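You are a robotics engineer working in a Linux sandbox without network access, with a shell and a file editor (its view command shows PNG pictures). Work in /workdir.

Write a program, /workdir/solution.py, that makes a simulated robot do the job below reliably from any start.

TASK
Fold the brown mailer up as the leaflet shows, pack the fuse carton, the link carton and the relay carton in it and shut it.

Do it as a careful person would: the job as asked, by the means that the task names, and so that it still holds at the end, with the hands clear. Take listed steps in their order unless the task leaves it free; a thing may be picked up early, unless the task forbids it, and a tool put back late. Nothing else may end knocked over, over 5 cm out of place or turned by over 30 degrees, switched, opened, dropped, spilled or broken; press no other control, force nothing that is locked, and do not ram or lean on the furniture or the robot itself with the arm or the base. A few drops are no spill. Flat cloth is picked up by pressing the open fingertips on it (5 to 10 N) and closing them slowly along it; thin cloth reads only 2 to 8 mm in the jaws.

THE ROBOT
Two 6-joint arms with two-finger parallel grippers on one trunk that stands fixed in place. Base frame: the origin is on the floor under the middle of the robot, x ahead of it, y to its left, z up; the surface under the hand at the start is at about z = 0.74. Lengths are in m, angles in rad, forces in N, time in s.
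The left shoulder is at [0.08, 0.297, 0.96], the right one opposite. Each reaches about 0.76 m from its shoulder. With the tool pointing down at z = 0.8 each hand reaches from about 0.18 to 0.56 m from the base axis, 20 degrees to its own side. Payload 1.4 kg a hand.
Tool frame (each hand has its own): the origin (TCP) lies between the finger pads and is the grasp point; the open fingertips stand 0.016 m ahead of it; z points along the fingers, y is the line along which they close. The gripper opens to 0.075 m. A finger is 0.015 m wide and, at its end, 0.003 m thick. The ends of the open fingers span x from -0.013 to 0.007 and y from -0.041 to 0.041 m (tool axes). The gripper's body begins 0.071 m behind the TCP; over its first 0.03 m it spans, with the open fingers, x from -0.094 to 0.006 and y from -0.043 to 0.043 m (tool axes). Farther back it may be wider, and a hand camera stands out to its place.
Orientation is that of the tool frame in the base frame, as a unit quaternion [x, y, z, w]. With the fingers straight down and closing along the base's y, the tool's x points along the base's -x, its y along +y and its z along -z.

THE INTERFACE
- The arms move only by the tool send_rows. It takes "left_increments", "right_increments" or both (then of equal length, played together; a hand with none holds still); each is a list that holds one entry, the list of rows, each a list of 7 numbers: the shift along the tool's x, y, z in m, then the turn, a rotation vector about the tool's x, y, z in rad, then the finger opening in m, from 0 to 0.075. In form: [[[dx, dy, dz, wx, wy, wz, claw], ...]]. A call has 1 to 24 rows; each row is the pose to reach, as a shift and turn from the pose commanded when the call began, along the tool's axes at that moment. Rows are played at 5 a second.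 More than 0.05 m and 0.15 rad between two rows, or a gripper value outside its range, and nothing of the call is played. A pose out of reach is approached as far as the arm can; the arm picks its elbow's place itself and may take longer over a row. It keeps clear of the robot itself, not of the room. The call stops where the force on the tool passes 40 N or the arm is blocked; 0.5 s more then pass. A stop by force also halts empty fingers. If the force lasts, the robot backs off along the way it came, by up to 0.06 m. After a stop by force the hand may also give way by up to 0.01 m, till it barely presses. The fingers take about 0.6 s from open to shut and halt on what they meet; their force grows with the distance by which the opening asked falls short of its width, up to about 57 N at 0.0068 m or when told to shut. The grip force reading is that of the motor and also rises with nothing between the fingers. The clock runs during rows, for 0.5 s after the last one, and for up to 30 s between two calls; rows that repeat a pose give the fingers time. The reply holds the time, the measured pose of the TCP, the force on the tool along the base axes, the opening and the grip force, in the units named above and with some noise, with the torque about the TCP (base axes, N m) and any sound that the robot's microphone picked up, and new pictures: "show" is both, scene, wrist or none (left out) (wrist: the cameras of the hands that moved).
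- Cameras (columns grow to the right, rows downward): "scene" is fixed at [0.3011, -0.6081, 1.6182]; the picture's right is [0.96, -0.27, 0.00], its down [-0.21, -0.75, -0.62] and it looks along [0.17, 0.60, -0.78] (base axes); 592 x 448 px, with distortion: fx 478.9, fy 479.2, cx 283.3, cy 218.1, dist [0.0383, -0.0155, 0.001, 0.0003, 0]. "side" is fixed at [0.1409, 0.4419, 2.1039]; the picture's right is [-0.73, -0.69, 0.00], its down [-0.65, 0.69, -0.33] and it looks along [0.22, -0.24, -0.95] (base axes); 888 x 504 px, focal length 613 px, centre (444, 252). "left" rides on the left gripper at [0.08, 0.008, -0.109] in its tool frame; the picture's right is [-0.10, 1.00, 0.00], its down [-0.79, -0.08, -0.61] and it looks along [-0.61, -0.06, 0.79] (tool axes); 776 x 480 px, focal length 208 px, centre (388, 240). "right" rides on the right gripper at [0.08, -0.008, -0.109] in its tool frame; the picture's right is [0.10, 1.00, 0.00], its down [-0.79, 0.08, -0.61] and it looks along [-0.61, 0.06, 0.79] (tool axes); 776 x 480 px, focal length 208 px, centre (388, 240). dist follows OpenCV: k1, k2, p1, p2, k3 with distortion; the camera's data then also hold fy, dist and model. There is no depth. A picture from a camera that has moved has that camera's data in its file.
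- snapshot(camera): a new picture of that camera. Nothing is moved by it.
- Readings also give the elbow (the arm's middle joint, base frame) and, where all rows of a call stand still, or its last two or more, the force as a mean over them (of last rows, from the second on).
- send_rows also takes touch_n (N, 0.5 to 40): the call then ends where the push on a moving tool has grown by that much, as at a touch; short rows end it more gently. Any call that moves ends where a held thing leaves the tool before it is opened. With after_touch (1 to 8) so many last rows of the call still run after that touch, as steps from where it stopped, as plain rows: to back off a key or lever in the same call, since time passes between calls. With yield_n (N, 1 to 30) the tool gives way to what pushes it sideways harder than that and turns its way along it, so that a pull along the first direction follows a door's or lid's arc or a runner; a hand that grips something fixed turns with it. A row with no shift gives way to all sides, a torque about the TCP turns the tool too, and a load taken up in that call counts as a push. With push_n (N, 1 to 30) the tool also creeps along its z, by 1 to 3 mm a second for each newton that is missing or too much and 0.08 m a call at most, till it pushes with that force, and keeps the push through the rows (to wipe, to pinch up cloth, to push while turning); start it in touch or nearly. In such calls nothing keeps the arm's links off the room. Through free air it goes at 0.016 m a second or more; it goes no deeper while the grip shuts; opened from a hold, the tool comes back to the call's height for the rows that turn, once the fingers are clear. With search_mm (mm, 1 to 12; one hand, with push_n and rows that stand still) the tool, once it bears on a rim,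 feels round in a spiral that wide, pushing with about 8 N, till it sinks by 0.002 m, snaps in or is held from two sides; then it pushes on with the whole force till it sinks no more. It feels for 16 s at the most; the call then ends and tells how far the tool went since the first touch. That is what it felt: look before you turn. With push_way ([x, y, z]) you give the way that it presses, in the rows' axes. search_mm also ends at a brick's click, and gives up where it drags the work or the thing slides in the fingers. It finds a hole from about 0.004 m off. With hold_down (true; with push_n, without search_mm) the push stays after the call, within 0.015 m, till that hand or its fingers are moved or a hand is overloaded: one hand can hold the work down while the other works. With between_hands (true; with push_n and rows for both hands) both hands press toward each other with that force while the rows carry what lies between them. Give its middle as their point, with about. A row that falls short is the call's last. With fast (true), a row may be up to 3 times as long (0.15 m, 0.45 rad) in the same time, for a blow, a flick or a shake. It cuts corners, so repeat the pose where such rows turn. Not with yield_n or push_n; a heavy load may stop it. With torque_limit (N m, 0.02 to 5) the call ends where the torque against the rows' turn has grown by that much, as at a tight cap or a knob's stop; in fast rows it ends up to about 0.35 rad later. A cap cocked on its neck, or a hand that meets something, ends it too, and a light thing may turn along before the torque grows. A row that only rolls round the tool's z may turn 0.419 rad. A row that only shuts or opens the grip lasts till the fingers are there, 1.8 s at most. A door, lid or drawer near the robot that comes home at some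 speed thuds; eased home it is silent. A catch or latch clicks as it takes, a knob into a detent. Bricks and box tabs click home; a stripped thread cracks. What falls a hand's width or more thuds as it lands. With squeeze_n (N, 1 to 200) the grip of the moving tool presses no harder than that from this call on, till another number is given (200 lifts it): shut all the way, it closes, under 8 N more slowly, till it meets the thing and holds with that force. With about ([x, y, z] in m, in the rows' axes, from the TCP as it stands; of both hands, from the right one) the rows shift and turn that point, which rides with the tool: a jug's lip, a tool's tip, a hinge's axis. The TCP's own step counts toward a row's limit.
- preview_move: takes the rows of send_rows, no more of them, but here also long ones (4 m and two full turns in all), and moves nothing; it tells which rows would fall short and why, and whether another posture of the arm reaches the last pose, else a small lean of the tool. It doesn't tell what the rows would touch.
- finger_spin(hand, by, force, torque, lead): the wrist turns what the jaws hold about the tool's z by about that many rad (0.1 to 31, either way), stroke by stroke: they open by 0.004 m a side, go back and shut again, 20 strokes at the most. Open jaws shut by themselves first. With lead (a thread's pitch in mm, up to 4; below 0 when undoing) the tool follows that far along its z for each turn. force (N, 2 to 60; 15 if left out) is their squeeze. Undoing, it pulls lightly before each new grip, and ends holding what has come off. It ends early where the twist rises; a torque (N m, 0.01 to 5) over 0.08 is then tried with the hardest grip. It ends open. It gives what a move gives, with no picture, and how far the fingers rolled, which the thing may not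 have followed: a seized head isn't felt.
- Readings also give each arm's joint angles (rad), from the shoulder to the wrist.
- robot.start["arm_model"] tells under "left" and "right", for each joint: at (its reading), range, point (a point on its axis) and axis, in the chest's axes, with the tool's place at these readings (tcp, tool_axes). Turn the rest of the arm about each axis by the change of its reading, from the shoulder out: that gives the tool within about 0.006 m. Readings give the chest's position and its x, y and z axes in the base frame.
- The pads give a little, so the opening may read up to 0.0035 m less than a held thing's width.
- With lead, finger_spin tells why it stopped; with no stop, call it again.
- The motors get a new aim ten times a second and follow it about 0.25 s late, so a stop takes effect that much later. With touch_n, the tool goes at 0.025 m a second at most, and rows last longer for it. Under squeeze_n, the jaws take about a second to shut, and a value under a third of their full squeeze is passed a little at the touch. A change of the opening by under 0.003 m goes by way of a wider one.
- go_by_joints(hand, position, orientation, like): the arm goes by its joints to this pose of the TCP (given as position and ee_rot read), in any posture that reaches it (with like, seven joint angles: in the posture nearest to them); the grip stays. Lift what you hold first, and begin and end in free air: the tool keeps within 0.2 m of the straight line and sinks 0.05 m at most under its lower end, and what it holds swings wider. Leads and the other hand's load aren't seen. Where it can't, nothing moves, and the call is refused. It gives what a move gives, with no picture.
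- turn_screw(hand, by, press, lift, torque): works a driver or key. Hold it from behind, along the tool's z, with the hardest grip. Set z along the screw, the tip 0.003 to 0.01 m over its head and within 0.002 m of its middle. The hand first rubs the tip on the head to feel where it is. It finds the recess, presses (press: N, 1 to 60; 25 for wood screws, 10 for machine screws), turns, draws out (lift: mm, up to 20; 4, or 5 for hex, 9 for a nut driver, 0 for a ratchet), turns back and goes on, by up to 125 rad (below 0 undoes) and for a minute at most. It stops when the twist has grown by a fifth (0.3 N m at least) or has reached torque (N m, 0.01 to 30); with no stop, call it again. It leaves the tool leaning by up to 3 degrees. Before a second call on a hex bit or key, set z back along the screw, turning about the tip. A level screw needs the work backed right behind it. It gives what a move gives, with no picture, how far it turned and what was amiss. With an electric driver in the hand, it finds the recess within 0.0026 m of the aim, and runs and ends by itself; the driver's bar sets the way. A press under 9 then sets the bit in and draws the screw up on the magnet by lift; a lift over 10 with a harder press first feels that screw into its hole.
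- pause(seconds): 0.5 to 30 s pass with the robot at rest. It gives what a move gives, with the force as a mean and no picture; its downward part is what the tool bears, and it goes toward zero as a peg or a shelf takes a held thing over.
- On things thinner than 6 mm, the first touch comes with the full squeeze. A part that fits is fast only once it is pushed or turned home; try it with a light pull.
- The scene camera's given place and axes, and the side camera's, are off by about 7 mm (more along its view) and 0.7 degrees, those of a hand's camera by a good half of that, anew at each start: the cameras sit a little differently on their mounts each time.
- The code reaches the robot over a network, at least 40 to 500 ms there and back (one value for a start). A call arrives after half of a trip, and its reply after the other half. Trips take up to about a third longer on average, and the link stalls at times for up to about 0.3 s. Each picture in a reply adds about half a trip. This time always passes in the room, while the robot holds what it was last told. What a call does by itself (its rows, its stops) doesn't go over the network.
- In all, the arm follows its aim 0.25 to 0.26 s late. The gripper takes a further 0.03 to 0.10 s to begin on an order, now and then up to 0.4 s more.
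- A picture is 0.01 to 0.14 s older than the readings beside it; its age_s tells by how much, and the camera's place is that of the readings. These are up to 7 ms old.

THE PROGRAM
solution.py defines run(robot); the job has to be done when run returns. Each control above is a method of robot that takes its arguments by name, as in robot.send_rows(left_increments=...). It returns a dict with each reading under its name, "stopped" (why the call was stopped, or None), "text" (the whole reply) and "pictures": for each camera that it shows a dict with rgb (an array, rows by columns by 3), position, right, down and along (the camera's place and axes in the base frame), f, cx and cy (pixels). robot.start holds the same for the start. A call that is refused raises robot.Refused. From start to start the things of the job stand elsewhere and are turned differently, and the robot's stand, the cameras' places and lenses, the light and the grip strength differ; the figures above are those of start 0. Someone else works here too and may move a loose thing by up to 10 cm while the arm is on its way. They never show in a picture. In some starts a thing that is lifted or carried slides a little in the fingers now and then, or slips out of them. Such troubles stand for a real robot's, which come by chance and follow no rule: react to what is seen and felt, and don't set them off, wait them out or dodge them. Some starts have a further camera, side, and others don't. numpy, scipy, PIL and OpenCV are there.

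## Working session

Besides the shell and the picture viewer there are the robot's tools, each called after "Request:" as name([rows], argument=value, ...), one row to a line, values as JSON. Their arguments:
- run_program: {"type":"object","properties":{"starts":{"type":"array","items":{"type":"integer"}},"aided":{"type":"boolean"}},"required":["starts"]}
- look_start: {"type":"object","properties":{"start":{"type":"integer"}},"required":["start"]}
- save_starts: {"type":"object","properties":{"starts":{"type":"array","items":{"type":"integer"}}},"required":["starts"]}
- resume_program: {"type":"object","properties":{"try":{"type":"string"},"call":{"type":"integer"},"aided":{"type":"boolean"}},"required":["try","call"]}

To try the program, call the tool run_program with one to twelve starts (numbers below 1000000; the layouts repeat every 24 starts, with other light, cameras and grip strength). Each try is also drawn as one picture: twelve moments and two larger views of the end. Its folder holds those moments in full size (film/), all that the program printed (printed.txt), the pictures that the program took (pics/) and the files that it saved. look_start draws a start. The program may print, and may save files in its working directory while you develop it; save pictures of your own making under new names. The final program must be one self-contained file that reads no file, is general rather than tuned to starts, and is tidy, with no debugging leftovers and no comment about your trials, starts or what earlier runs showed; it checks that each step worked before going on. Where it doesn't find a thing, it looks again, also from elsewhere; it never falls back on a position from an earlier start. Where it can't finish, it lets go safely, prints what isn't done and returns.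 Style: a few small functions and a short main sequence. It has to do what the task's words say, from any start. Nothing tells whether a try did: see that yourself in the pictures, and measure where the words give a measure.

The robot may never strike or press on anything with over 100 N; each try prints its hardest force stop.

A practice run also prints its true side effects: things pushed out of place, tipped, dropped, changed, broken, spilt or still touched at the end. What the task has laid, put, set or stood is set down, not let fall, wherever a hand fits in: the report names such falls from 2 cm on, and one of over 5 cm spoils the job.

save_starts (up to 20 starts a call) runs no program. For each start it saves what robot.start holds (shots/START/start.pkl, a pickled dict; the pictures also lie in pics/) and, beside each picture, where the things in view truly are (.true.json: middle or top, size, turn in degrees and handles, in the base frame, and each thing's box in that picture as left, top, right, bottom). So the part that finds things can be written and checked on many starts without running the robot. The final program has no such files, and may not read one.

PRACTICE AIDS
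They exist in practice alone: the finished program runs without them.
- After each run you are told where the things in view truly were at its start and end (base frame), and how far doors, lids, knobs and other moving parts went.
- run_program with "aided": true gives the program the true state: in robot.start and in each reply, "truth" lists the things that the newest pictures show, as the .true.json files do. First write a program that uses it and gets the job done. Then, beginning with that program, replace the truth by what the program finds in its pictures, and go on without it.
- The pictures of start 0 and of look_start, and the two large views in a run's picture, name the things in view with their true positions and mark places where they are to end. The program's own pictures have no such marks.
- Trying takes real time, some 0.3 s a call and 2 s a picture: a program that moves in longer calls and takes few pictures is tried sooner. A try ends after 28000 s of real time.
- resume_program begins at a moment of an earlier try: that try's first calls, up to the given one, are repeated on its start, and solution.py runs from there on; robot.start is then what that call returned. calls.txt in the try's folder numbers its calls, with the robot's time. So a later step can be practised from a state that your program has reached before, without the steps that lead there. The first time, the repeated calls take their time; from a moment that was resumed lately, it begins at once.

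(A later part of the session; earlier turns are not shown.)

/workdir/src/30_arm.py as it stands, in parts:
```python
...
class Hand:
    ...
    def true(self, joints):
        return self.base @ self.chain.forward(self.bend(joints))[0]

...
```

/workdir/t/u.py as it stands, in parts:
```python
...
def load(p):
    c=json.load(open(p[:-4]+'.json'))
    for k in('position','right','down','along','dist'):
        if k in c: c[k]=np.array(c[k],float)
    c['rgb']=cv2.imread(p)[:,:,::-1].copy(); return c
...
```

```bash
cd /workdir && cat t/fake.py t/chk.py t/con.sh t/fv.py
```

```text
# local mujoco stand-in for the robot and the blank (dev only)
import sys,pickle,os,mujoco,traceback; sys.path.insert(0,'/workdir/t')
from u import *
os.makedirs('/tmp/fake',exist_ok=True); os.chdir('/tmp/fake')
exec(compile(open('/workdir/solution.py').read(),'/workdir/solution.py','exec')); exec(open('/workdir/t/geo.py').read())
SAG=SAG*0; EL=np.radians(float(os.environ.get('EL',19)))
f3=lambda v:' '.join('%.6g'%x for x in np.ravel(v))
LONG={'front':'front wall','back':'back wall','lid':'lid','tuck':'tuck flap','outer':'outer wall','rim':'wall top','inner':'inner wall','wing':'lid wing','front ear':'front ear','back ear':'back ear'}
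sn=lambda n:n if isinstance(n,str) else n[0].replace(' ','_')+'LR'[n[1]>0]
class FakeRobot:
    Refused=RuntimeError; fake=True
    def __init__(s,n,B=None):
        s.start=pickle.load(open(f'/workdir/shots/{n}/start.pkl','rb')); T=truth(n); t=T['brown mailer']
        s.B=B if B is not None else pose([t['centre'][0]*1000,t['centre'][1]*1000,740],turn(Z,t['yaw']))
        s.H={h:Hand(h,s.start) for h in('left','right')}; A=[];W=[];ACT=[];EQ=[]; s.V={}
        def geom(name,v,at): A.append(f'<mesh name="{name}" vertex="{f3(v/1000)}"/>'); s.V[name]=v; return f'<geom name="{name}" type="mesh" mesh="{name}" {at}/>'
        for k,(hn,h) in enumerate(s.H.items()):
            ch=h.chain; P=arm_parts(h,ch.home,0); c=hn[0].upper(); at=f'contype="{2<<k}" conaffinity="{1+(4>>k)}" friction="0.45" mass="0"'
            own={2:['fore'],3:['m5','l4'],5:['body','motor','cam','rod']}
            for j in range(6):
                kp=STIFFNESS[j]; W.append(f'<body gravcomp="1"><inertial pos="{f3(ch.points[j]/1000)}" mass="0.4" diaginertia="1e-3 1e-3 1e-3"/><joint name="{c}{j}" pos="{f3(ch.points[j]/1000)}" axis="{f3(ch.axes[j])}" damping="{kp*.05}" frictionloss="{.3 if j<3 else .04}"/>'+''.join(geom(c+p,P[p],at) for p in own.get(j,[])))
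                ACT.append(f'<position joint="{c}{j}" kp="{kp}"/>')
            for g in(1,-1):
                pad=carry(ch.tool,box((-7,6),(-g*.15,g*1),(15.5,-14)))
                W.append(f'<body gravcomp="1"><inertial pos="{f3(ch.tool[:3,3]/1000)}" mass="0.1" diaginertia="1e-4 1e-4 1e-4"/><joint name="{c}g{g}" type="slide" axis="{f3(g*ch.tool[:3,1])}" damping="400" armature="1"/>'+geom(c+"f%+d"%g,P["f%+d"%g],at.replace("0.45","0.9"))+geom(c+'F%+d'%g,P['F%+d'%g],at)+geom(c+'p%+d'%g,pad,at.replace('0.45','1'))+'</body>')
            ACT.append(f'<position joint="{c}g1" kp="33000" forcerange="-114 114"/>'); EQ.append(f'<joint joint1="{c}g1" joint2="{c}g-1" solref="0.004 1" solimp="0.99 0.999 0.001"/>'); W.append('</body>'*6)
        def panel(n):
            par,pt,ax,o=PANELS[n]; v=carry(s.B,np.r_[np.c_[o,0*o[:,0]],np.c_[o,0*o[:,0]+3]]); ln=np.ptp(o@ax[:2])
            j='<freejoint name="box"/>' if par is None else f'<joint name="{sn(n)}" pos="{f3(carry(s.B,pt)/1000)}" axis="{f3(s.B[:3,:3]@ax)}" stiffness="{ln*.007}" damping="{ln*5e-5}" armature="3e-5" range="-60 178"/>'
            return f'<body name="{sn(n)}">{j}'+geom(sn(n),v,'density="260" friction="0.4" contype="1" conaffinity="7"')+''.join(panel(k) for k in PANELS if PANELS[k][0]==n)+'</body>'
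        W.append(panel('floor'))
        W.append(geom('table',box((270,950),(-650,650),(700,740)),'friction="0.65" contype="1" conaffinity="7"')+geom('beam',box((-80,150),(-400,400),(830,895)),'contype="1" conaffinity="7"'))
        s.m=m=mujoco.MjModel.from_xml_string(f'<mujoco><option timestep="0.001" integrator="implicitfast" cone="elliptic" impratio="10"><flag multiccd="enable"/></option><default><geom solref="0.003 1" solimp="0.98 0.999 0.0005"/></default><asset>{"".join(A)}</asset><worldbody>{"".join(W)}</worldbody><equality>{"".join(EQ)}</equality><actuator>{"".join(ACT)}</actuator></mujoco>')
        s.d=d=mujoco.MjData(m); s.names=[n for n in PANELS if n!='floor']; s.adr=np.array([m.joint(sn(n)).qposadr[0] for n in s.names])
        s.jid=[m.joint(sn(n)).id for n in s.names]; s.k0=m.jnt_stiffness[s.jid].copy()
        d.qpos[[6,7,14,15]]=.0375; d.ctrl[[6,13]]=.0375; s.frames=[]; s.con={}; s.sim(.1); s.start=dict(s.start,**s.reply())
    def sim(s,t,to=None):
        m,d=s.m,s.d; c0=d.ctrl.copy(); n=int(t/.005); f=np.zeros(6)
        for i in range(n):
            if to is not None: d.ctrl[:]=c0+(to-c0)*(i+1)/n
            mujoco.mj_step(m,d,5); q=d.qpos[s.adr]; m.qpos_spring[s.adr]=np.clip(m.qpos_spring[s.adr],np.minimum(.72*(q-EL),.58*q),np.maximum(q*1.8,q*.72)+EL)
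            m.jnt_stiffness[s.jid]=np.minimum(m.jnt_stiffness[s.jid],s.k0*np.interp(np.degrees(np.abs(q)),[11,16],[1,.16]))
            if i%10==9:
                now={}
                for k in np.nonzero(m.geom_contype[d.contact.geom].max(1)>1)[0]:
                    mujoco.mj_contactForce(m,d,k,f); key='/'.join(sorted(m.geom(g).name for g in d.contact.geom[k])); now[key]=now.get(key,0)+f[0]
                for k,v in now.items(): s.con[k]=max(s.con.get(k,0),v)
    def reply(s):
        d=s.d; r=dict(clock=round(d.time,1),pictures={},stopped=None,text='',con=' '.join(f'{k}:{v:.0f}' for k,v in s.con.items() if v>.1)); s.con={}
        if not r['con']: del r['con']
        for k,(hn,h) in enumerate(s.H.items()):
            q=h.chain.home+d.qpos[8*k:8*k+6]; T,Jc=h.chain.forward(q); J=np.zeros(7); J[h.chain.used]=q
            w=-np.linalg.solve(Jc.T,d.actuator_force[7*k:7*k+6])
            r.update({hn+'_joint angles':J,hn+'_position':T[:3,3]/1000,hn+'_ee_rot':Rotation.from_matrix(T[:3,:3]).as_quat(),hn+'_finger_gap':2*d.qpos[8*k+6],hn+'_ft_force':w[:3]*1000,hn+'_gripper_force':round(-d.actuator_force[7*k+6]/2,1)})
        b=d.body('floor'); s.now=F=pose(b.xpos*1000,b.xmat.reshape(3,3))@s.B
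        r['truth']=[dict(name='brown mailer',centre=(carry(F,(0,0,1.5))/1000).round(3).tolist(),yaw=round(np.degrees(np.arctan2(F[1,0],F[0,0]))),tilt=round(np.degrees(np.arccos(min(1,F[2,2])))))]
        r['truth']+=[dict(name='brown mailer '+(LONG[n] if isinstance(n,str) else ('left ','right ')[n[1]>0]+LONG[n[0]]),now=round(float(np.degrees(d.qpos[a])),1)) for n,a in zip(s.names,s.adr)]
        return r
    def send_rows(s,**k):
        c0=s.d.ctrl.copy(); rows={i:k[hn+'_increments'][0] for i,hn in enumerate(s.H) if hn+'_increments' in k}
        for n in range(len(next(iter(rows.values())))):
            to=s.d.ctrl.copy()
            for i,rr in rows.items():
                ch=list(s.H.values())[i].chain; T=ch.forward(ch.home+c0[7*i:7*i+6])[0]@nudge(np.array(rr[n][:6])*[1000,1000,1000,1,1,1])
                w=offset(ch.forward(ch.home+to[7*i:7*i+6])[0],T); assert norm(w[:3])<50 and norm(w[3:])<.15,w
                to[7*i:7*i+6]=ch.inverse(T,ch.home+to[7*i:7*i+6])-ch.home; to[7*i+6]=rr[n][6]/2 if rr[n][6]>0 else -.002
                if 'squeeze_n' in k: s.m.actuator_forcerange[7*i+6]=np.array([-2,2])*min(57,k['squeeze_n'])
            s.sim(.2,to)
        s.sim(.4); s.frames.append({n:carry(pose(1000*s.d.xpos[b],s.d.xmat[b].reshape(3,3)),v) for n,v in s.V.items() for b in[s.m.geom(n).bodyid[0]]}); return s.reply()
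    def pause(s,**k): s.sim(.3); return s.reply()
    def snapshot(s,**k): return s.reply()
    def set(s,angles):
        for n,a in angles.items(): i=s.adr[s.names.index(n)]; s.d.qpos[i]=s.m.qpos_spring[i]=np.radians(a)
if __name__=='__main__':
    a=[float(x) for x in sys.argv[2:]]
    R=FakeRobot(int(sys.argv[1]),pose([a[0],a[1],740],turn(Z,a[2])) if a else None)
    try: run(R); print('dry run ok')
    except Exception: print(''.join(traceback.format_exc().splitlines(True)[3:]).replace('  File "/workdir/solution.py", ','').replace('~','').replace('^',''))
    pickle.dump((R.B,R.frames),open('frames.pkl','wb'))
# kinematic clearance checker (dev only). exec this; uses current src/*.py
import sys,glob,os
_src=open('/workdir/t/fake.py').read().replace("open('/workdir/solution.py').read()","''.join(open(f).read() for f in sorted(glob.glob('/workdir/src/*.py')))").split("if __name__")[0]
exec(_src); os.chdir('/workdir'); np.set_printoptions(precision=1,suppress=True,linewidth=200)
class Chk:
    def __init__(s,x=400,y=0,yaw=-90):
        s.B=pose([x,y,740],turn(Z,yaw)); s.R=R=FakeRobot(18,s.B); s.m,s.d=R.m,R.d; s.m.geom_margin[s.m.geom_contype>1]=.02; s.m.opt.enableflags=0
        s.H={-1:R.H['left'],1:R.H['right']}; s.gn=[s.m.geom(i).name for i in range(s.m.ngeom)]; s.frames=[]
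        s.park={k:Step(pose([300,-k*420,950],pointing(0,0))) for k in(1,-1)}; s.pq={k:s.H[k].solve(p.pose,s.H[k].chain.guess(p.pose)) for k,p in s.park.items()}
    def at(s,steps,angles,q=None,keep=False):
        """steps {side:Step in blank frame} -> joints, joint margin, {pair:dist}"""
        d=s.d; d.qpos[:]=s.m.qpos0; Q={}; jm=99
        for n,a in angles.items(): d.qpos[s.R.adr[s.R.names.index(n)]]=np.radians(a)
        for i,k in enumerate((-1,1)):
            h=s.H[k]; g=0; Q[k]=s.pq[k]
            if k in steps:
                T=s.B@steps[k].pose; g=steps[k].gap; Q[k]=h.solve(T,q[k] if q else h.chain.guess(T))
                jm=min(jm,np.degrees(np.abs(h.chain.limits-Q[k][:,None]).min()))
            d.qpos[8*i:8*i+6]=Q[k]-h.chain.home; d.qpos[8*i+6:8*i+8]=g/2000
        mujoco.mj_kinematics(s.m,d); mujoco.mj_collision(s.m,d); D={}
        for (a,b),x in zip(d.contact.geom,d.contact.dist):
            if s.m.geom_contype[a]<s.m.geom_contype[b]: a,b=b,a
            if s.m.geom_contype[a]>1: key=s.gn[a]+'/'+s.gn[b]; D[key]=min(D.get(key,99),x*1000)
        if keep: s.frames.append({n:carry(pose(1000*d.xpos[b],d.xmat[b].reshape(3,3)),v) for n,v in s.R.V.items() for b in[s.m.geom(n).bodyid[0]]}); pickle.dump((s.B,s.frames),open('/tmp/fake/frames.pkl','wb'))
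        return Q,jm,D
    def path(s,seq,ok='^$',keep=False):
        import re
        q=None; J=99; D={}
        try:
            for steps,angles in seq:
                q,jm,d=s.at(steps,angles,q,keep); J=min(J,jm)
                for k,v in d.items():
                    if not re.search(ok,k): D[k]=min(D.get(k,99),v)
        except Trouble: return -99,'unreachable'
        w=sorted(D.items(),key=lambda x:x[1])[:3]
        return round(min([J*1.5]+[v for _,v in w]),1),f'J{J:.0f} '+' '.join(f'{k}:{v:.0f}' for k,v in w)
def spot(name,point,angles): return carry(panel_frames(angles)[name],point)
def best(fn,*grids,n=6):
    r=sorted(((*fn(*p),p) for p in itertools.product(*grids)),key=lambda x:-x[0])
    for x in r[:n]: print(x[2],x[0],x[1])
    return r
def ax(s,h,t,r=0): return pointing(90+s*(h-90),t,s*r)
def finger(L): return np.array([(x,s*(3+.31*l),-l) for l in(0,L) for x in(7,-6-.82*l) for s in(1,-1)])
def push(name,pt,A,axes,L=0,clear=0):
    F=panel_frames(A)[name]; return touch(carry(F,(*pt,-clear-(finger(L)@axes.T@F[:3,2]).max())),axes,(0,0,16))
grep '#' /tmp/fake/log.txt | python3 -c "
import sys
D={}
for l in sys.stdin:
    w=l.split()
    for x in w[2:]:
        k,v=x.split(':'); D.setdefault(k,[]).append((w[1],int(v)))
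print('; '.join(f'{k}@{v[0][0]}..{v[-1][0]}:{max(a for _,a in v)}' for k,v in D.items()))"
# fv.py frames views : draw frames of the last fake run
exec(open('/workdir/t/k.py').read()); exec(open('/workdir/t/geo.py').read())
B,FR=pickle.load(open('/tmp/fake/frames.pkl','rb'))
def draw(P,az,el,W=480,H=400,sc=1.):
    Rm=turn(X,90+el)@turn(Z,-az); im=np.full((H,W,3),235,np.uint8); zb=np.full((H,W),1e9); yy,xx=np.mgrid[:H,:W]
    for n,v in P.items():
        v=(carry(inv(B),v)-[0,30,85])@Rm.T*sc+[W/2,H/2,0]; Hh=ConvexHull(v)
        col=np.array((150,160,90) if n=='table' else (200,120,100) if n[0]=='L' else (110,110,200) if n[0]=='R' else (110,165,215))
        if n=='beam': continue
        for sx,e in zip(Hh.simplices,Hh.equations):
            if e[2]>-1e-3: continue
            mk=np.zeros((H,W),np.uint8); cv2.fillConvexPoly(mk,(v[sx,:2]*16).astype(np.int32),1,8,4); i=np.nonzero(mk)
            z=np.clip(-(e[0]*i[1]+e[1]*i[0]+e[3])/e[2],v[sx,2].min(),v[sx,2].max()); ok=z<zb[i]; i=(i[0][ok],i[1][ok]); zb[i]=z[ok]; im[i]=col*(.62+.38*e[:3]@[-.5,-.7,-.5])
    im[cv2.Laplacian(zb.clip(0,1e4),cv2.CV_64F)>5]=30
    return im
ims=[]
views=[tuple(map(float,v.split(':'))) for v in (sys.argv[2] if len(sys.argv)>2 else '15:25').split(',')]
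for k in map(int,sys.argv[1].split(',')):
    for v in views: im=draw(FR[k-1 if k>0 else k],*v); cv2.putText(im,str(k),(5,20),0,.7,(0,0,255),2); ims.append(im)
mont(ims,'/workdir/v/f.jpg',min(len(ims),4))
```

View /workdir/start0/pics/000_scene.png

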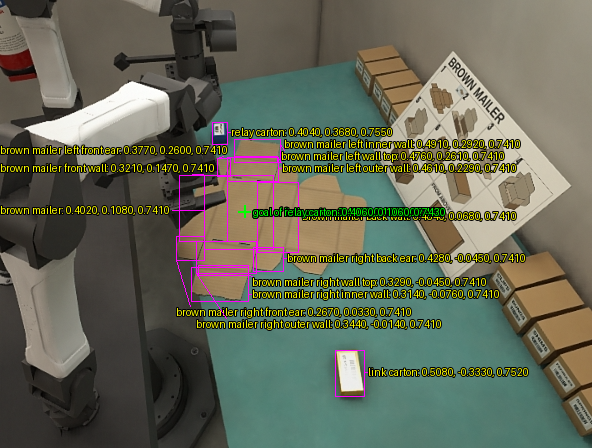

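```bash
cd /workdir && ls v | head -50; cat t/geo.py t/u.py t/cal.py t/cal4.py t/show.py exp/cal.py; python3 -c "
import json
T=json.load(open('shots/18/pics/000_scene.true.json'))
print(T if not isinstance(T,list) else '\n'.join(map(str,T)))" | cut -c1-420
```

```text
a.jpg
avg.png
b.jpg
m0.jpg
m1.jpg
# convex piece model of the robot (dev only)
from scipy.spatial import ConvexHull
import itertools
def box(x,y,z): return np.array(list(itertools.product(x,y,z)),float)
def cyl(a,b,r,n=10):
    a,b=np.array(a,float),np.array(b,float); d=(b-a)/np.linalg.norm(b-a); u=np.cross(d,X if abs(d[0])<.8 else Y); u/=np.linalg.norm(u); v=np.cross(d,u)
    t=np.arange(n)*2*np.pi/n; ring=r*(np.cos(t)[:,None]*u+np.sin(t)[:,None]*v); return np.r_[a+ring,b+ring]
def hand_parts(gap,side):
    P={}
    for s in(1,-1):
        sec=lambda x0,th,z:box((x0,7),(s*gap/2,s*(gap/2+th)),(z,))
        P['f%+d'%s]=np.r_[sec(-6,3,16),sec(-48,19,-35)]
        P['F%+d'%s]=np.r_[sec(-48,19,-35),sec(-90,27,-55),sec(-92,35,-72)]
    P['body']=box((-94,6),(-45,45),(-71,-92)); P['motor']=cyl((-44,0,-92),(-44,0,-198),30)
    P['cam']=box((66,102),(-8*side-18,-8*side+18),(-138,-102)); P['rod']=cyl((-20,0,-132),(80,-8*side,-125),7,6)
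    return P
def arm_parts(h,q,gap):
    qq=h.bend(q); F=h.base@h.chain.links(qq); T=F[-1]@h.chain.tool
    P={k:carry(T,v) for k,v in hand_parts(gap,h.side).items()}
    p=np.array([carry(f,a) for f,a in zip(F,h.chain.points)]); ax=np.array([f[:3,:3]@a for f,a in zip(F,h.chain.axes)])
    w=carry(T,(-44,0,-166)); out=ax[4]*np.sign(ax[4]@(p[4]-w))
    P['m5']=cyl(w+30*out,w+88*out,31); P['l4']=np.r_[cyl(p[3]-35*ax[3],p[3]+35*ax[3],32),cyl(w+30*out,w+60*out,31)]
    P['fore']=cyl(p[2],p[3],36)
    return P
def card_parts(B,angles):
    F=panel_frames(angles); P={}
    for n,(_,_,_,o) in PANELS.items(): P[n if isinstance(n,str) else '%s%+d'%n]=carry(B@F[n],np.r_[np.c_[o,0*o[:,0]],np.c_[o,0*o[:,0]+3]])
    return P
def wire(im,prj,P,col,s=1):
    for v in P.values():
        H=ConvexHull(v); uv=prj(v)*s
        for i,(sx,nb) in enumerate(zip(H.simplices,H.neighbors)):
            for k in range(3):
                if nb[k]>i and H.equations[i,:3]@H.equations[nb[k],:3]<.99:
                    a,b=np.delete(sx,k); cv2.line(im,tuple((uv[a]*16).astype(int)),tuple((uv[b]*16).astype(int)),col,1,cv2.LINE_AA,4)
import cv2,numpy as np,json,glob
def load(p):
    c=json.load(open(p[:-4]+'.json'))
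    for k in('position','right','down','along','dist'):
        if k in c: c[k]=np.array(c[k],float)
    c['rgb']=cv2.imread(p)[:,:,::-1].copy(); return c
def proj(c,P):
    d=np.asarray(P,float)-c['position']; z=d@c['along']; x=d@c['right']/z; y=d@c['down']/z
    if 'dist' in c:
        k1,k2,p1,p2,k3=c['dist']; r=x*x+y*y; k=1+k1*r+k2*r*r+k3*r**3
        x,y=x*k+2*p1*x*y+p2*(r+2*x*x),y*k+p1*(r+2*y*y)+2*p2*x*y
    return np.stack([c['cx']+c['f']*x,c['cy']+c.get('fy',c['f'])*y],-1)
def truth(s):
    T={}
    for f in glob.glob(f'/workdir/shots/{s}/pics/*.true.json'):
        for t in json.load(open(f))['things']: T[t['name']]=t
    return T
def mont(files,out,cols=3,scale=1.,crop=None):
    ims=[]
    for f in files:
        im=cv2.imread(f) if isinstance(f,str) else f
        if crop: im=im[crop[1]:crop[3],crop[0]:crop[2]]
        im=cv2.resize(im,None,fx=scale,fy=scale,interpolation=cv2.INTER_CUBIC if scale>1 else cv2.INTER_AREA)
        if isinstance(f,str): cv2.putText(im,f.split('/')[-1][:-4],(3,14),0,0.5,(0,0,255),1)
        ims.append(im)
    H=max(i.shape[0] for i in ims);W=max(i.shape[1] for i in ims)
    rows=-(-len(ims)//cols); M=np.zeros((rows*H,cols*W,3),np.uint8)
    for k,i in enumerate(ims): M[k//cols*H:k//cols*H+i.shape[0],k%cols*W:k%cols*W+i.shape[1]]=i
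    cv2.imwrite(out,M)
import sys,pickle; sys.path.insert(0,'/workdir/t')
from u import *
exec(open('/workdir/src/10_kin.py').read()+open('/workdir/src/20_model.py').read())
from scipy.ndimage import map_coordinates
def outline(step=4):
    P=[];N=[];ID=[]
    for n,(_,_,_,o) in PANELS.items():
        for k,(a,b) in enumerate(zip(o,np.roll(o,-1,0))):
            L=np.linalg.norm(b-a); t=(b-a)/L; nn=np.array([t[1],-t[0]]); m=max(1,int(L/step))
            for s in (np.arange(m)+.5)/m:
                p=a+s*(b-a); q=p+5*nn
                if all(cv2.pointPolygonTest(v[3].astype(np.float32),tuple(q),False)<0 for v in PANELS.values()): P.append([*p,3]);N.append([*nn,0]);ID.append((n,k))
    return np.array(P),np.array(N),ID
OP,ON,OID=outline()
def campose(c): return pose(1000*c['position'],Rotation.from_matrix(np.c_[c['right'],c['down'],c['along']]).as_matrix())
def pr(c,C,P):
    return proj(dict(c,position=C[:3,3],right=C[:3,0],down=C[:3,1],along=C[:3,2]),P)
def fit(c,C):
    im=cv2.GaussianBlur(c['rgb'].astype(np.float32),(0,0),0.6); s=im.sum(-1)+20
    f=(im[...,0]-im[...,1])/s
    for w in(30,20,10,5,3,3):
        P=OP.copy(); facing=((C[:3,3]-P)*ON).sum(1)>0; P[facing,2]=0
        front=(P-C[:3,3])@C[:3,2]>20
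        uv=pr(c,C,P); t=pr(c,C,P+np.cross(Z,ON))-uv; n=np.c_[t[:,1],-t[:,0]]; n/=np.linalg.norm(n,axis=1)[:,None]
        sc=((pr(c,C,P+ON)-uv)*n).sum(1); n*=np.sign(sc)[:,None]
        k=np.arange(-w-2.5,w+2.6,0.5); q=uv[:,None]+k[None,:,None]*n[:,None]
        v=map_coordinates(f,[q[...,1],q[...,0]],order=1,cval=np.nan)
        a,b=v[:,:-10],v[:,10:]; g=v[:,4:-6]-v[:,6:-4]
        g=np.where((a>0.04)&(b<-0.06)&front[:,None],g,0); g=np.nan_to_num(g)
        i=g.argmax(1); ok=g.max(1)>0.01; r=np.arange(len(i))
        seg=np.stack([v[r,i+j] for j in range(11)],1); fr=((seg-seg[:,-1:])/(seg[:,:1]-seg[:,-1:]+1e-9)).clip(0,1)
        off=k[i]+(fr.sum(1)-0.5)*0.5
        tg=(uv+off[:,None]*n)[ok]
        if ok.sum()<40: return None
        res=least_squares(lambda x:((pr(c,C@nudge(x),P[ok])-tg)*n[ok]).sum(1),np.zeros(6),x_scale=[1,1,1,.005,.005,.005],loss='cauchy',f_scale=max(w/6,.5))
        C=C@nudge(res.x)
    cov=np.linalg.inv(res.jac.T@res.jac)
    return dict(C=C,n=ok.sum(),mad=np.median(abs(res.fun)),sd=np.sqrt(np.diag(cov)),res=[(OID[j],-e/abs(sc[j]),facing[j]) for j,e in zip(np.nonzero(ok)[0],res.fun) if abs(sc[j])>0.7],P=P[ok],tg=tg,nn=n[ok])
if __name__=='__main__':
  out={}
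  np.set_printoptions(precision=1,suppress=True,linewidth=200)
  for s in(22,23,18):
    d=f'/workdir/runs/005_start{s}/'; L=pickle.load(open(d+'log.pkl','rb'))
    t=truth(s)['brown mailer']; B=pose([t['centre'][0]*1000,t['centre'][1]*1000,740],turn(Z,t['yaw']))
    out[s]=dict(B=B,L=L,obs=[])
    for h in('left','right'):
      for f in sorted(glob.glob(d+f'pics/*_{h}.png'))[1:]:
        c=load(f); C0=campose(c)
        Ts=[pose(1000*np.array(r[h+'_position']),Rotation.from_quat(r[h+'_ee_rot']).as_matrix()) if r else np.eye(4) for r in L]
        i=np.argmin([np.linalg.norm(carry(T,[80,0,-109])-C0[:3,3]) for T in Ts]); T=Ts[i]
        r=fit(c,np.linalg.inv(B)@C0)
        if r is None or r['mad']>0.5 or r['sd'][:3].max()>2: continue
        M=np.linalg.inv(T)@C0; Tt=B@r['C']@np.linalg.inv(M)
        if s==22: print(h,i,r['n'],round(r['mad'],2),r['sd'][:3],'dpos',Tt[:3,3]-T[:3,3],'drot',np.degrees(offset(T,Tt)[3:]),'track',T[:3,3]-L[i]['aim'][:3,3],L[i][h+'_ft_force'])
        out[s]['obs'].append(dict(r,h=h,i=i,T=T,M=M,Tt=Tt,c={k:v for k,v in c.items() if k!='rgb'}))
  pickle.dump(out,open('/workdir/t/cal.pkl','wb'))
  from collections import defaultdict
  D=defaultdict(list)
  for s in out:
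    for o in out[s]['obs']:
        for k,e,fc in o['res']: D[k].append(e); D['facing',fc].append(e)
  print('; '.join(f'{k} {np.median(v):.1f}' for k,v in sorted(D.items(),key=str) if abs(np.median(v))>0.3 or k[0]=='facing'))
from cal import *
np.set_printoptions(precision=2,suppress=True,linewidth=200)
out=pickle.load(open('/workdir/t/cal.pkl','rb')); sets=[]
for s in out:
  D=out[s]; L=D['L']
  for h in('left','right'):
    ch=Chain(L[0]['arm_model'][h],np.array(L[0]['chest position'])); O=[o for o in D['obs'] if o['h']==h]
    for o in O:
        o['q']=ch.inverse(o['T'],np.array(L[o['i']][h+'_joint angles'])[ch.used]); T,J=ch.forward(o['q']); o['g']=J[2]+np.cross(J[3:].T,T[:3,:3]@[-35,0,-85])[:,2]
        f=lambda x:((pr(o['c'],o['C']@nudge(x),o['P'])-o['tg'])*o['nn']).sum(1)
        J=np.array([(f(1e-5*v)-f(0*v))/1e-5 for v in np.eye(6)]).T
        cov=np.linalg.inv(J.T@J)*0.6**2+np.diag([.3,.3,.3,.0015,.0015,.0015])**2; o['W']=np.linalg.cholesky(np.linalg.inv(cov)).T
    M=O[0]['M']@nudge(np.mean([offset(O[0]['M'],o['M']) for o in O],0))
    sets.append((s,h,D,ch,O,M))
pri=np.r_[[.01,.01,.01,.05,.03,.03],[4]*3,[.007]*3,15,15,15,.02,.02,.02]
def rs(y,sag,st,E=0):
    s,h,D,ch,O,M=st; x=y*pri; S=pose(ch.points[0]); base=S@nudge(x[12:])@np.linalg.inv(S); Mm=M@nudge(x[6:12])
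    Ts=[base@ch.forward(o['q']+x[:6]-sag*1e-5*o['g'])[0] for o in O]
    if E:
        e=np.array([(D['B']@o['C']@np.linalg.inv(Mm)-T)[:3,3] for o,T in zip(O,Ts)])
        print(s,h,np.sqrt((e**2).mean(0)),np.degrees(x[:6]),x[6:9],x[12:15],np.degrees(x[15:]))
        return dict(bias=x[:6],M=Mm,base=base)
    return np.concatenate([o['W']@offset(D['B']@o['C'],T@Mm) for o,T in zip(O,Ts)]+[y])
v=np.zeros(6*18+6)
for it in range(3):
    Js=[];Rs=[]
    for k,st in enumerate(sets):
        idx=np.r_[k*18:k*18+18,108:114]; f=lambda u:rs(u[:18],u[18:],st); r0=f(v[idx]); J=np.zeros((len(r0),114)); J[:,idx]=np.array([(f(v[idx]+1e-3*e)-r0)/1e-3 for e in np.eye(24)]).T; Js.append(J);Rs.append(r0)
    v-=np.linalg.lstsq(np.vstack(Js+[np.eye(114)[108:]*.1]),np.concatenate(Rs+[v[108:]*.1]),rcond=None)[0]
print(v[108:])
CAL={}
for k,st in enumerate(sets): CAL[st[:2]]=rs(v[k*18:k*18+18],v[108:],st,1); CAL[st[0]]=st[2]['B']
pickle.dump(CAL,open('/workdir/t/CAL.pkl','wb'))
import sys,glob,os; sys.path.insert(0,'/workdir/t')
from u import *
# show.py run pattern cols scale [x0 y0 x1 y1]
d=sorted(glob.glob('/workdir/runs/*'+('' if sys.argv[1]=='-' else sys.argv[1])))[-1]
fs=[f for p in sys.argv[2].split(',') for f in sorted(glob.glob(f'{d}/pics/{p}.png'))]
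print(d,len(fs))
if os.path.exists('/workdir/v/a.jpg'): os.remove('/workdir/v/a.jpg')
mont(fs,'/workdir/v/a.jpg',int(sys.argv[3]),float(sys.argv[4]),[int(a) for a in sys.argv[5:9]])

import pickle
def read(r,h): return pose(1000*np.array(r[h+'_position']),Rotation.from_quat(r[h+'_ee_rot']).as_matrix())
def run(robot):
    s=robot.start; H=('left','right')
    ch={h:Chain(s['arm_model'][h],np.array([0,0,0.96])) for h in H}
    aim={h:read(s,h) for h in H}; L=[dict(s,pictures=None)]
    rng=np.random.default_rng(1)
    def path(h,T):
        d=offset(aim[h],T); n=int(max(np.linalg.norm(d[:3])/40,np.linalg.norm(d[3:])/0.14))+1
        return [d*i/n for i in range(1,n+1)]
    def ok(h,T):
        q=ch[h].home; P=path(h,T)
        for d in P:
            q=ch[h].inverse(aim[h]@nudge(d),q)
            if q is None or q[2]<0.45 or (q<ch[h].limits[:,0]+0.06).any() or (q>ch[h].limits[:,1]-0.06).any(): return False
        return len(P)<23
    def go(h,T,**k):
        P=path(h,T)
        r=robot.send_rows(**{h+'_increments':[[[*(d[:3]/1000).tolist(),*d[3:].tolist(),0.0] for d in P+P[-1:]]]},**k)
        aim[h]=T
        if r['stopped'] or 'reach' in r['text']: print(r['text'])
        L.append(dict(r,pictures=None,aim=T,hand=h,call=len(L)))
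    for h,sg in zip(H,(1,-1)): go(h,pose([250,sg*450,1000],pointing(sg*30,10)))
    robot.snapshot(camera='scene'); L.append(None)
    for h,sg in zip(H,(1,-1)):
        n=0
        while n<22:
            T=pose([rng.uniform(330,540),rng.uniform(-120,200) if sg>0 else rng.uniform(-150,130),rng.uniform(815,920)],turn(Z,-sg*45)@turn(Y,-rng.uniform(0,55))@turn(X,rng.uniform(-35,35))@pointing(0,0,rng.uniform(-100,100)))
            if ok(h,T): go(h,T,show='wrist'); n+=1
        go(h,pose([350,sg*200,950],pointing(-sg*20,10)))
        go(h,pose([250,sg*450,1000],pointing(sg*30,10)))
    pickle.dump(L,open('log.pkl','wb'))
{'time_s': 0.0, 'things': [{'name': 'brown mailer', 'centre': [0.409, -0.043, 0.741], 'size': [0.206, 0.118, 0.003], 'yaw': -93.0, 'tilt': 0, 'foot_top_z': [0.74, 0.743], 'box': [217, 228, 317, 326]}, {'name': 'fuse carton', 'centre': [0.433, 0.261, 0.754], 'size': [0.085, 0.034, 0.028], 'yaw': -68.0, 'tilt': 0, 'foot_top_z': [0.74, 0.768], 'box': [330, 162, 345, 196]}, {'name': 'brown mailer inside', 'top': [0.413, 
```

```bash
cd /workdir && cat runs/036_start18/log.txt; python3 -c "
import json,pickle
T=json.load(open('shots/18/pics/000_scene.true.json'))
for t in T['things'][2:9]: print({k:v for k,v in t.items() if k!='box'})
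R=pickle.load(open('runs/036_start18/rec.pkl','rb'))
print(R[-1]['A'])"; ls runs/036_start18
```

```text
7 back P18 S14 d6 g3.3 a52 g-24.8 (408, -43, -93.0, 0) back=6.1 lid=-1.5
9   wait 5 g-60.0  
11   rel (408, -43, -93.0, 5) 
16 hold l err[-2.6 -2.2 -3.6] F[-6 -7 23] g0.1 (408, -43, -93.0, 0) 
17   
{'name': 'brown mailer inside', 'top': [0.413, -0.043, 0.743], 'size': [0.162, 0.091], 'yaw': -93.0}
{'name': 'link carton', 'centre': [0.328, -0.363, 0.752], 'size': [0.075, 0.04, 0.024], 'yaw': -79.0, 'tilt': 0, 'foot_top_z': [0.74, 0.764]}
{'name': 'relay carton', 'centre': [0.325, 0.262, 0.755], 'size': [0.05, 0.036, 0.03], 'yaw': -172.0, 'tilt': 0, 'foot_top_z': [0.74, 0.77]}
{'name': 'brown mailer right front ear', 'centre': [0.313, -0.165, 0.741], 'handles': [[0.316, -0.185, 0.741]], 'moves': 'turns', 'axis': [-1.0, 0.05, 0.0], 'pivot': [0.312, -0.138, 0.741], 'now': -0.0, 'shut_open': [90.0, 0.0]}
{'name': 'brown mailer front wall', 'centre': [0.319, -0.038, 0.741], 'moves': 'turns', 'axis': [0.05, 1.0, 0.0], 'pivot': [0.35, -0.04, 0.741], 'now': 0.0, 'shut_open': [90.0, 0.0]}
{'name': 'brown mailer right outer wall', 'centre': [0.402, -0.178, 0.741], 'moves': 'turns', 'axis': [-1.0, 0.05, 0.0], 'pivot': [0.403, -0.146, 0.741], 'now': -0.0, 'shut_open': [90.0, 0.0]}
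{'name': 'brown mailer right wall top', 'centre': [0.4, -0.213, 0.741], 'moves': 'turns', 'axis': [-1.0, 0.05, 0.0], 'pivot': [0.4, -0.209, 0.741], 'now': 0.0, 'shut_open': [90.0, 0.0]}
{('front ear', 1): 0.9, 'front': 0.0, ('outer', 1): 0.0, ('rim', 1): 0.0, ('inner', 1): -0.0, ('back ear', 1): -0.0, 'back': 5.4, ('front ear', -1): 0.0, ('inner', -1): -0.0, ('outer', -1): 0.0, ('rim', -1): -0.0, ('wing', 1): -0.0, 'lid': -1.4, 'tuck': 0.1, ('back ear', -1): -0.0}
calls.txt
film
film.png
log.txt
pics
printed.txt
rec.pkl
solution.py
```

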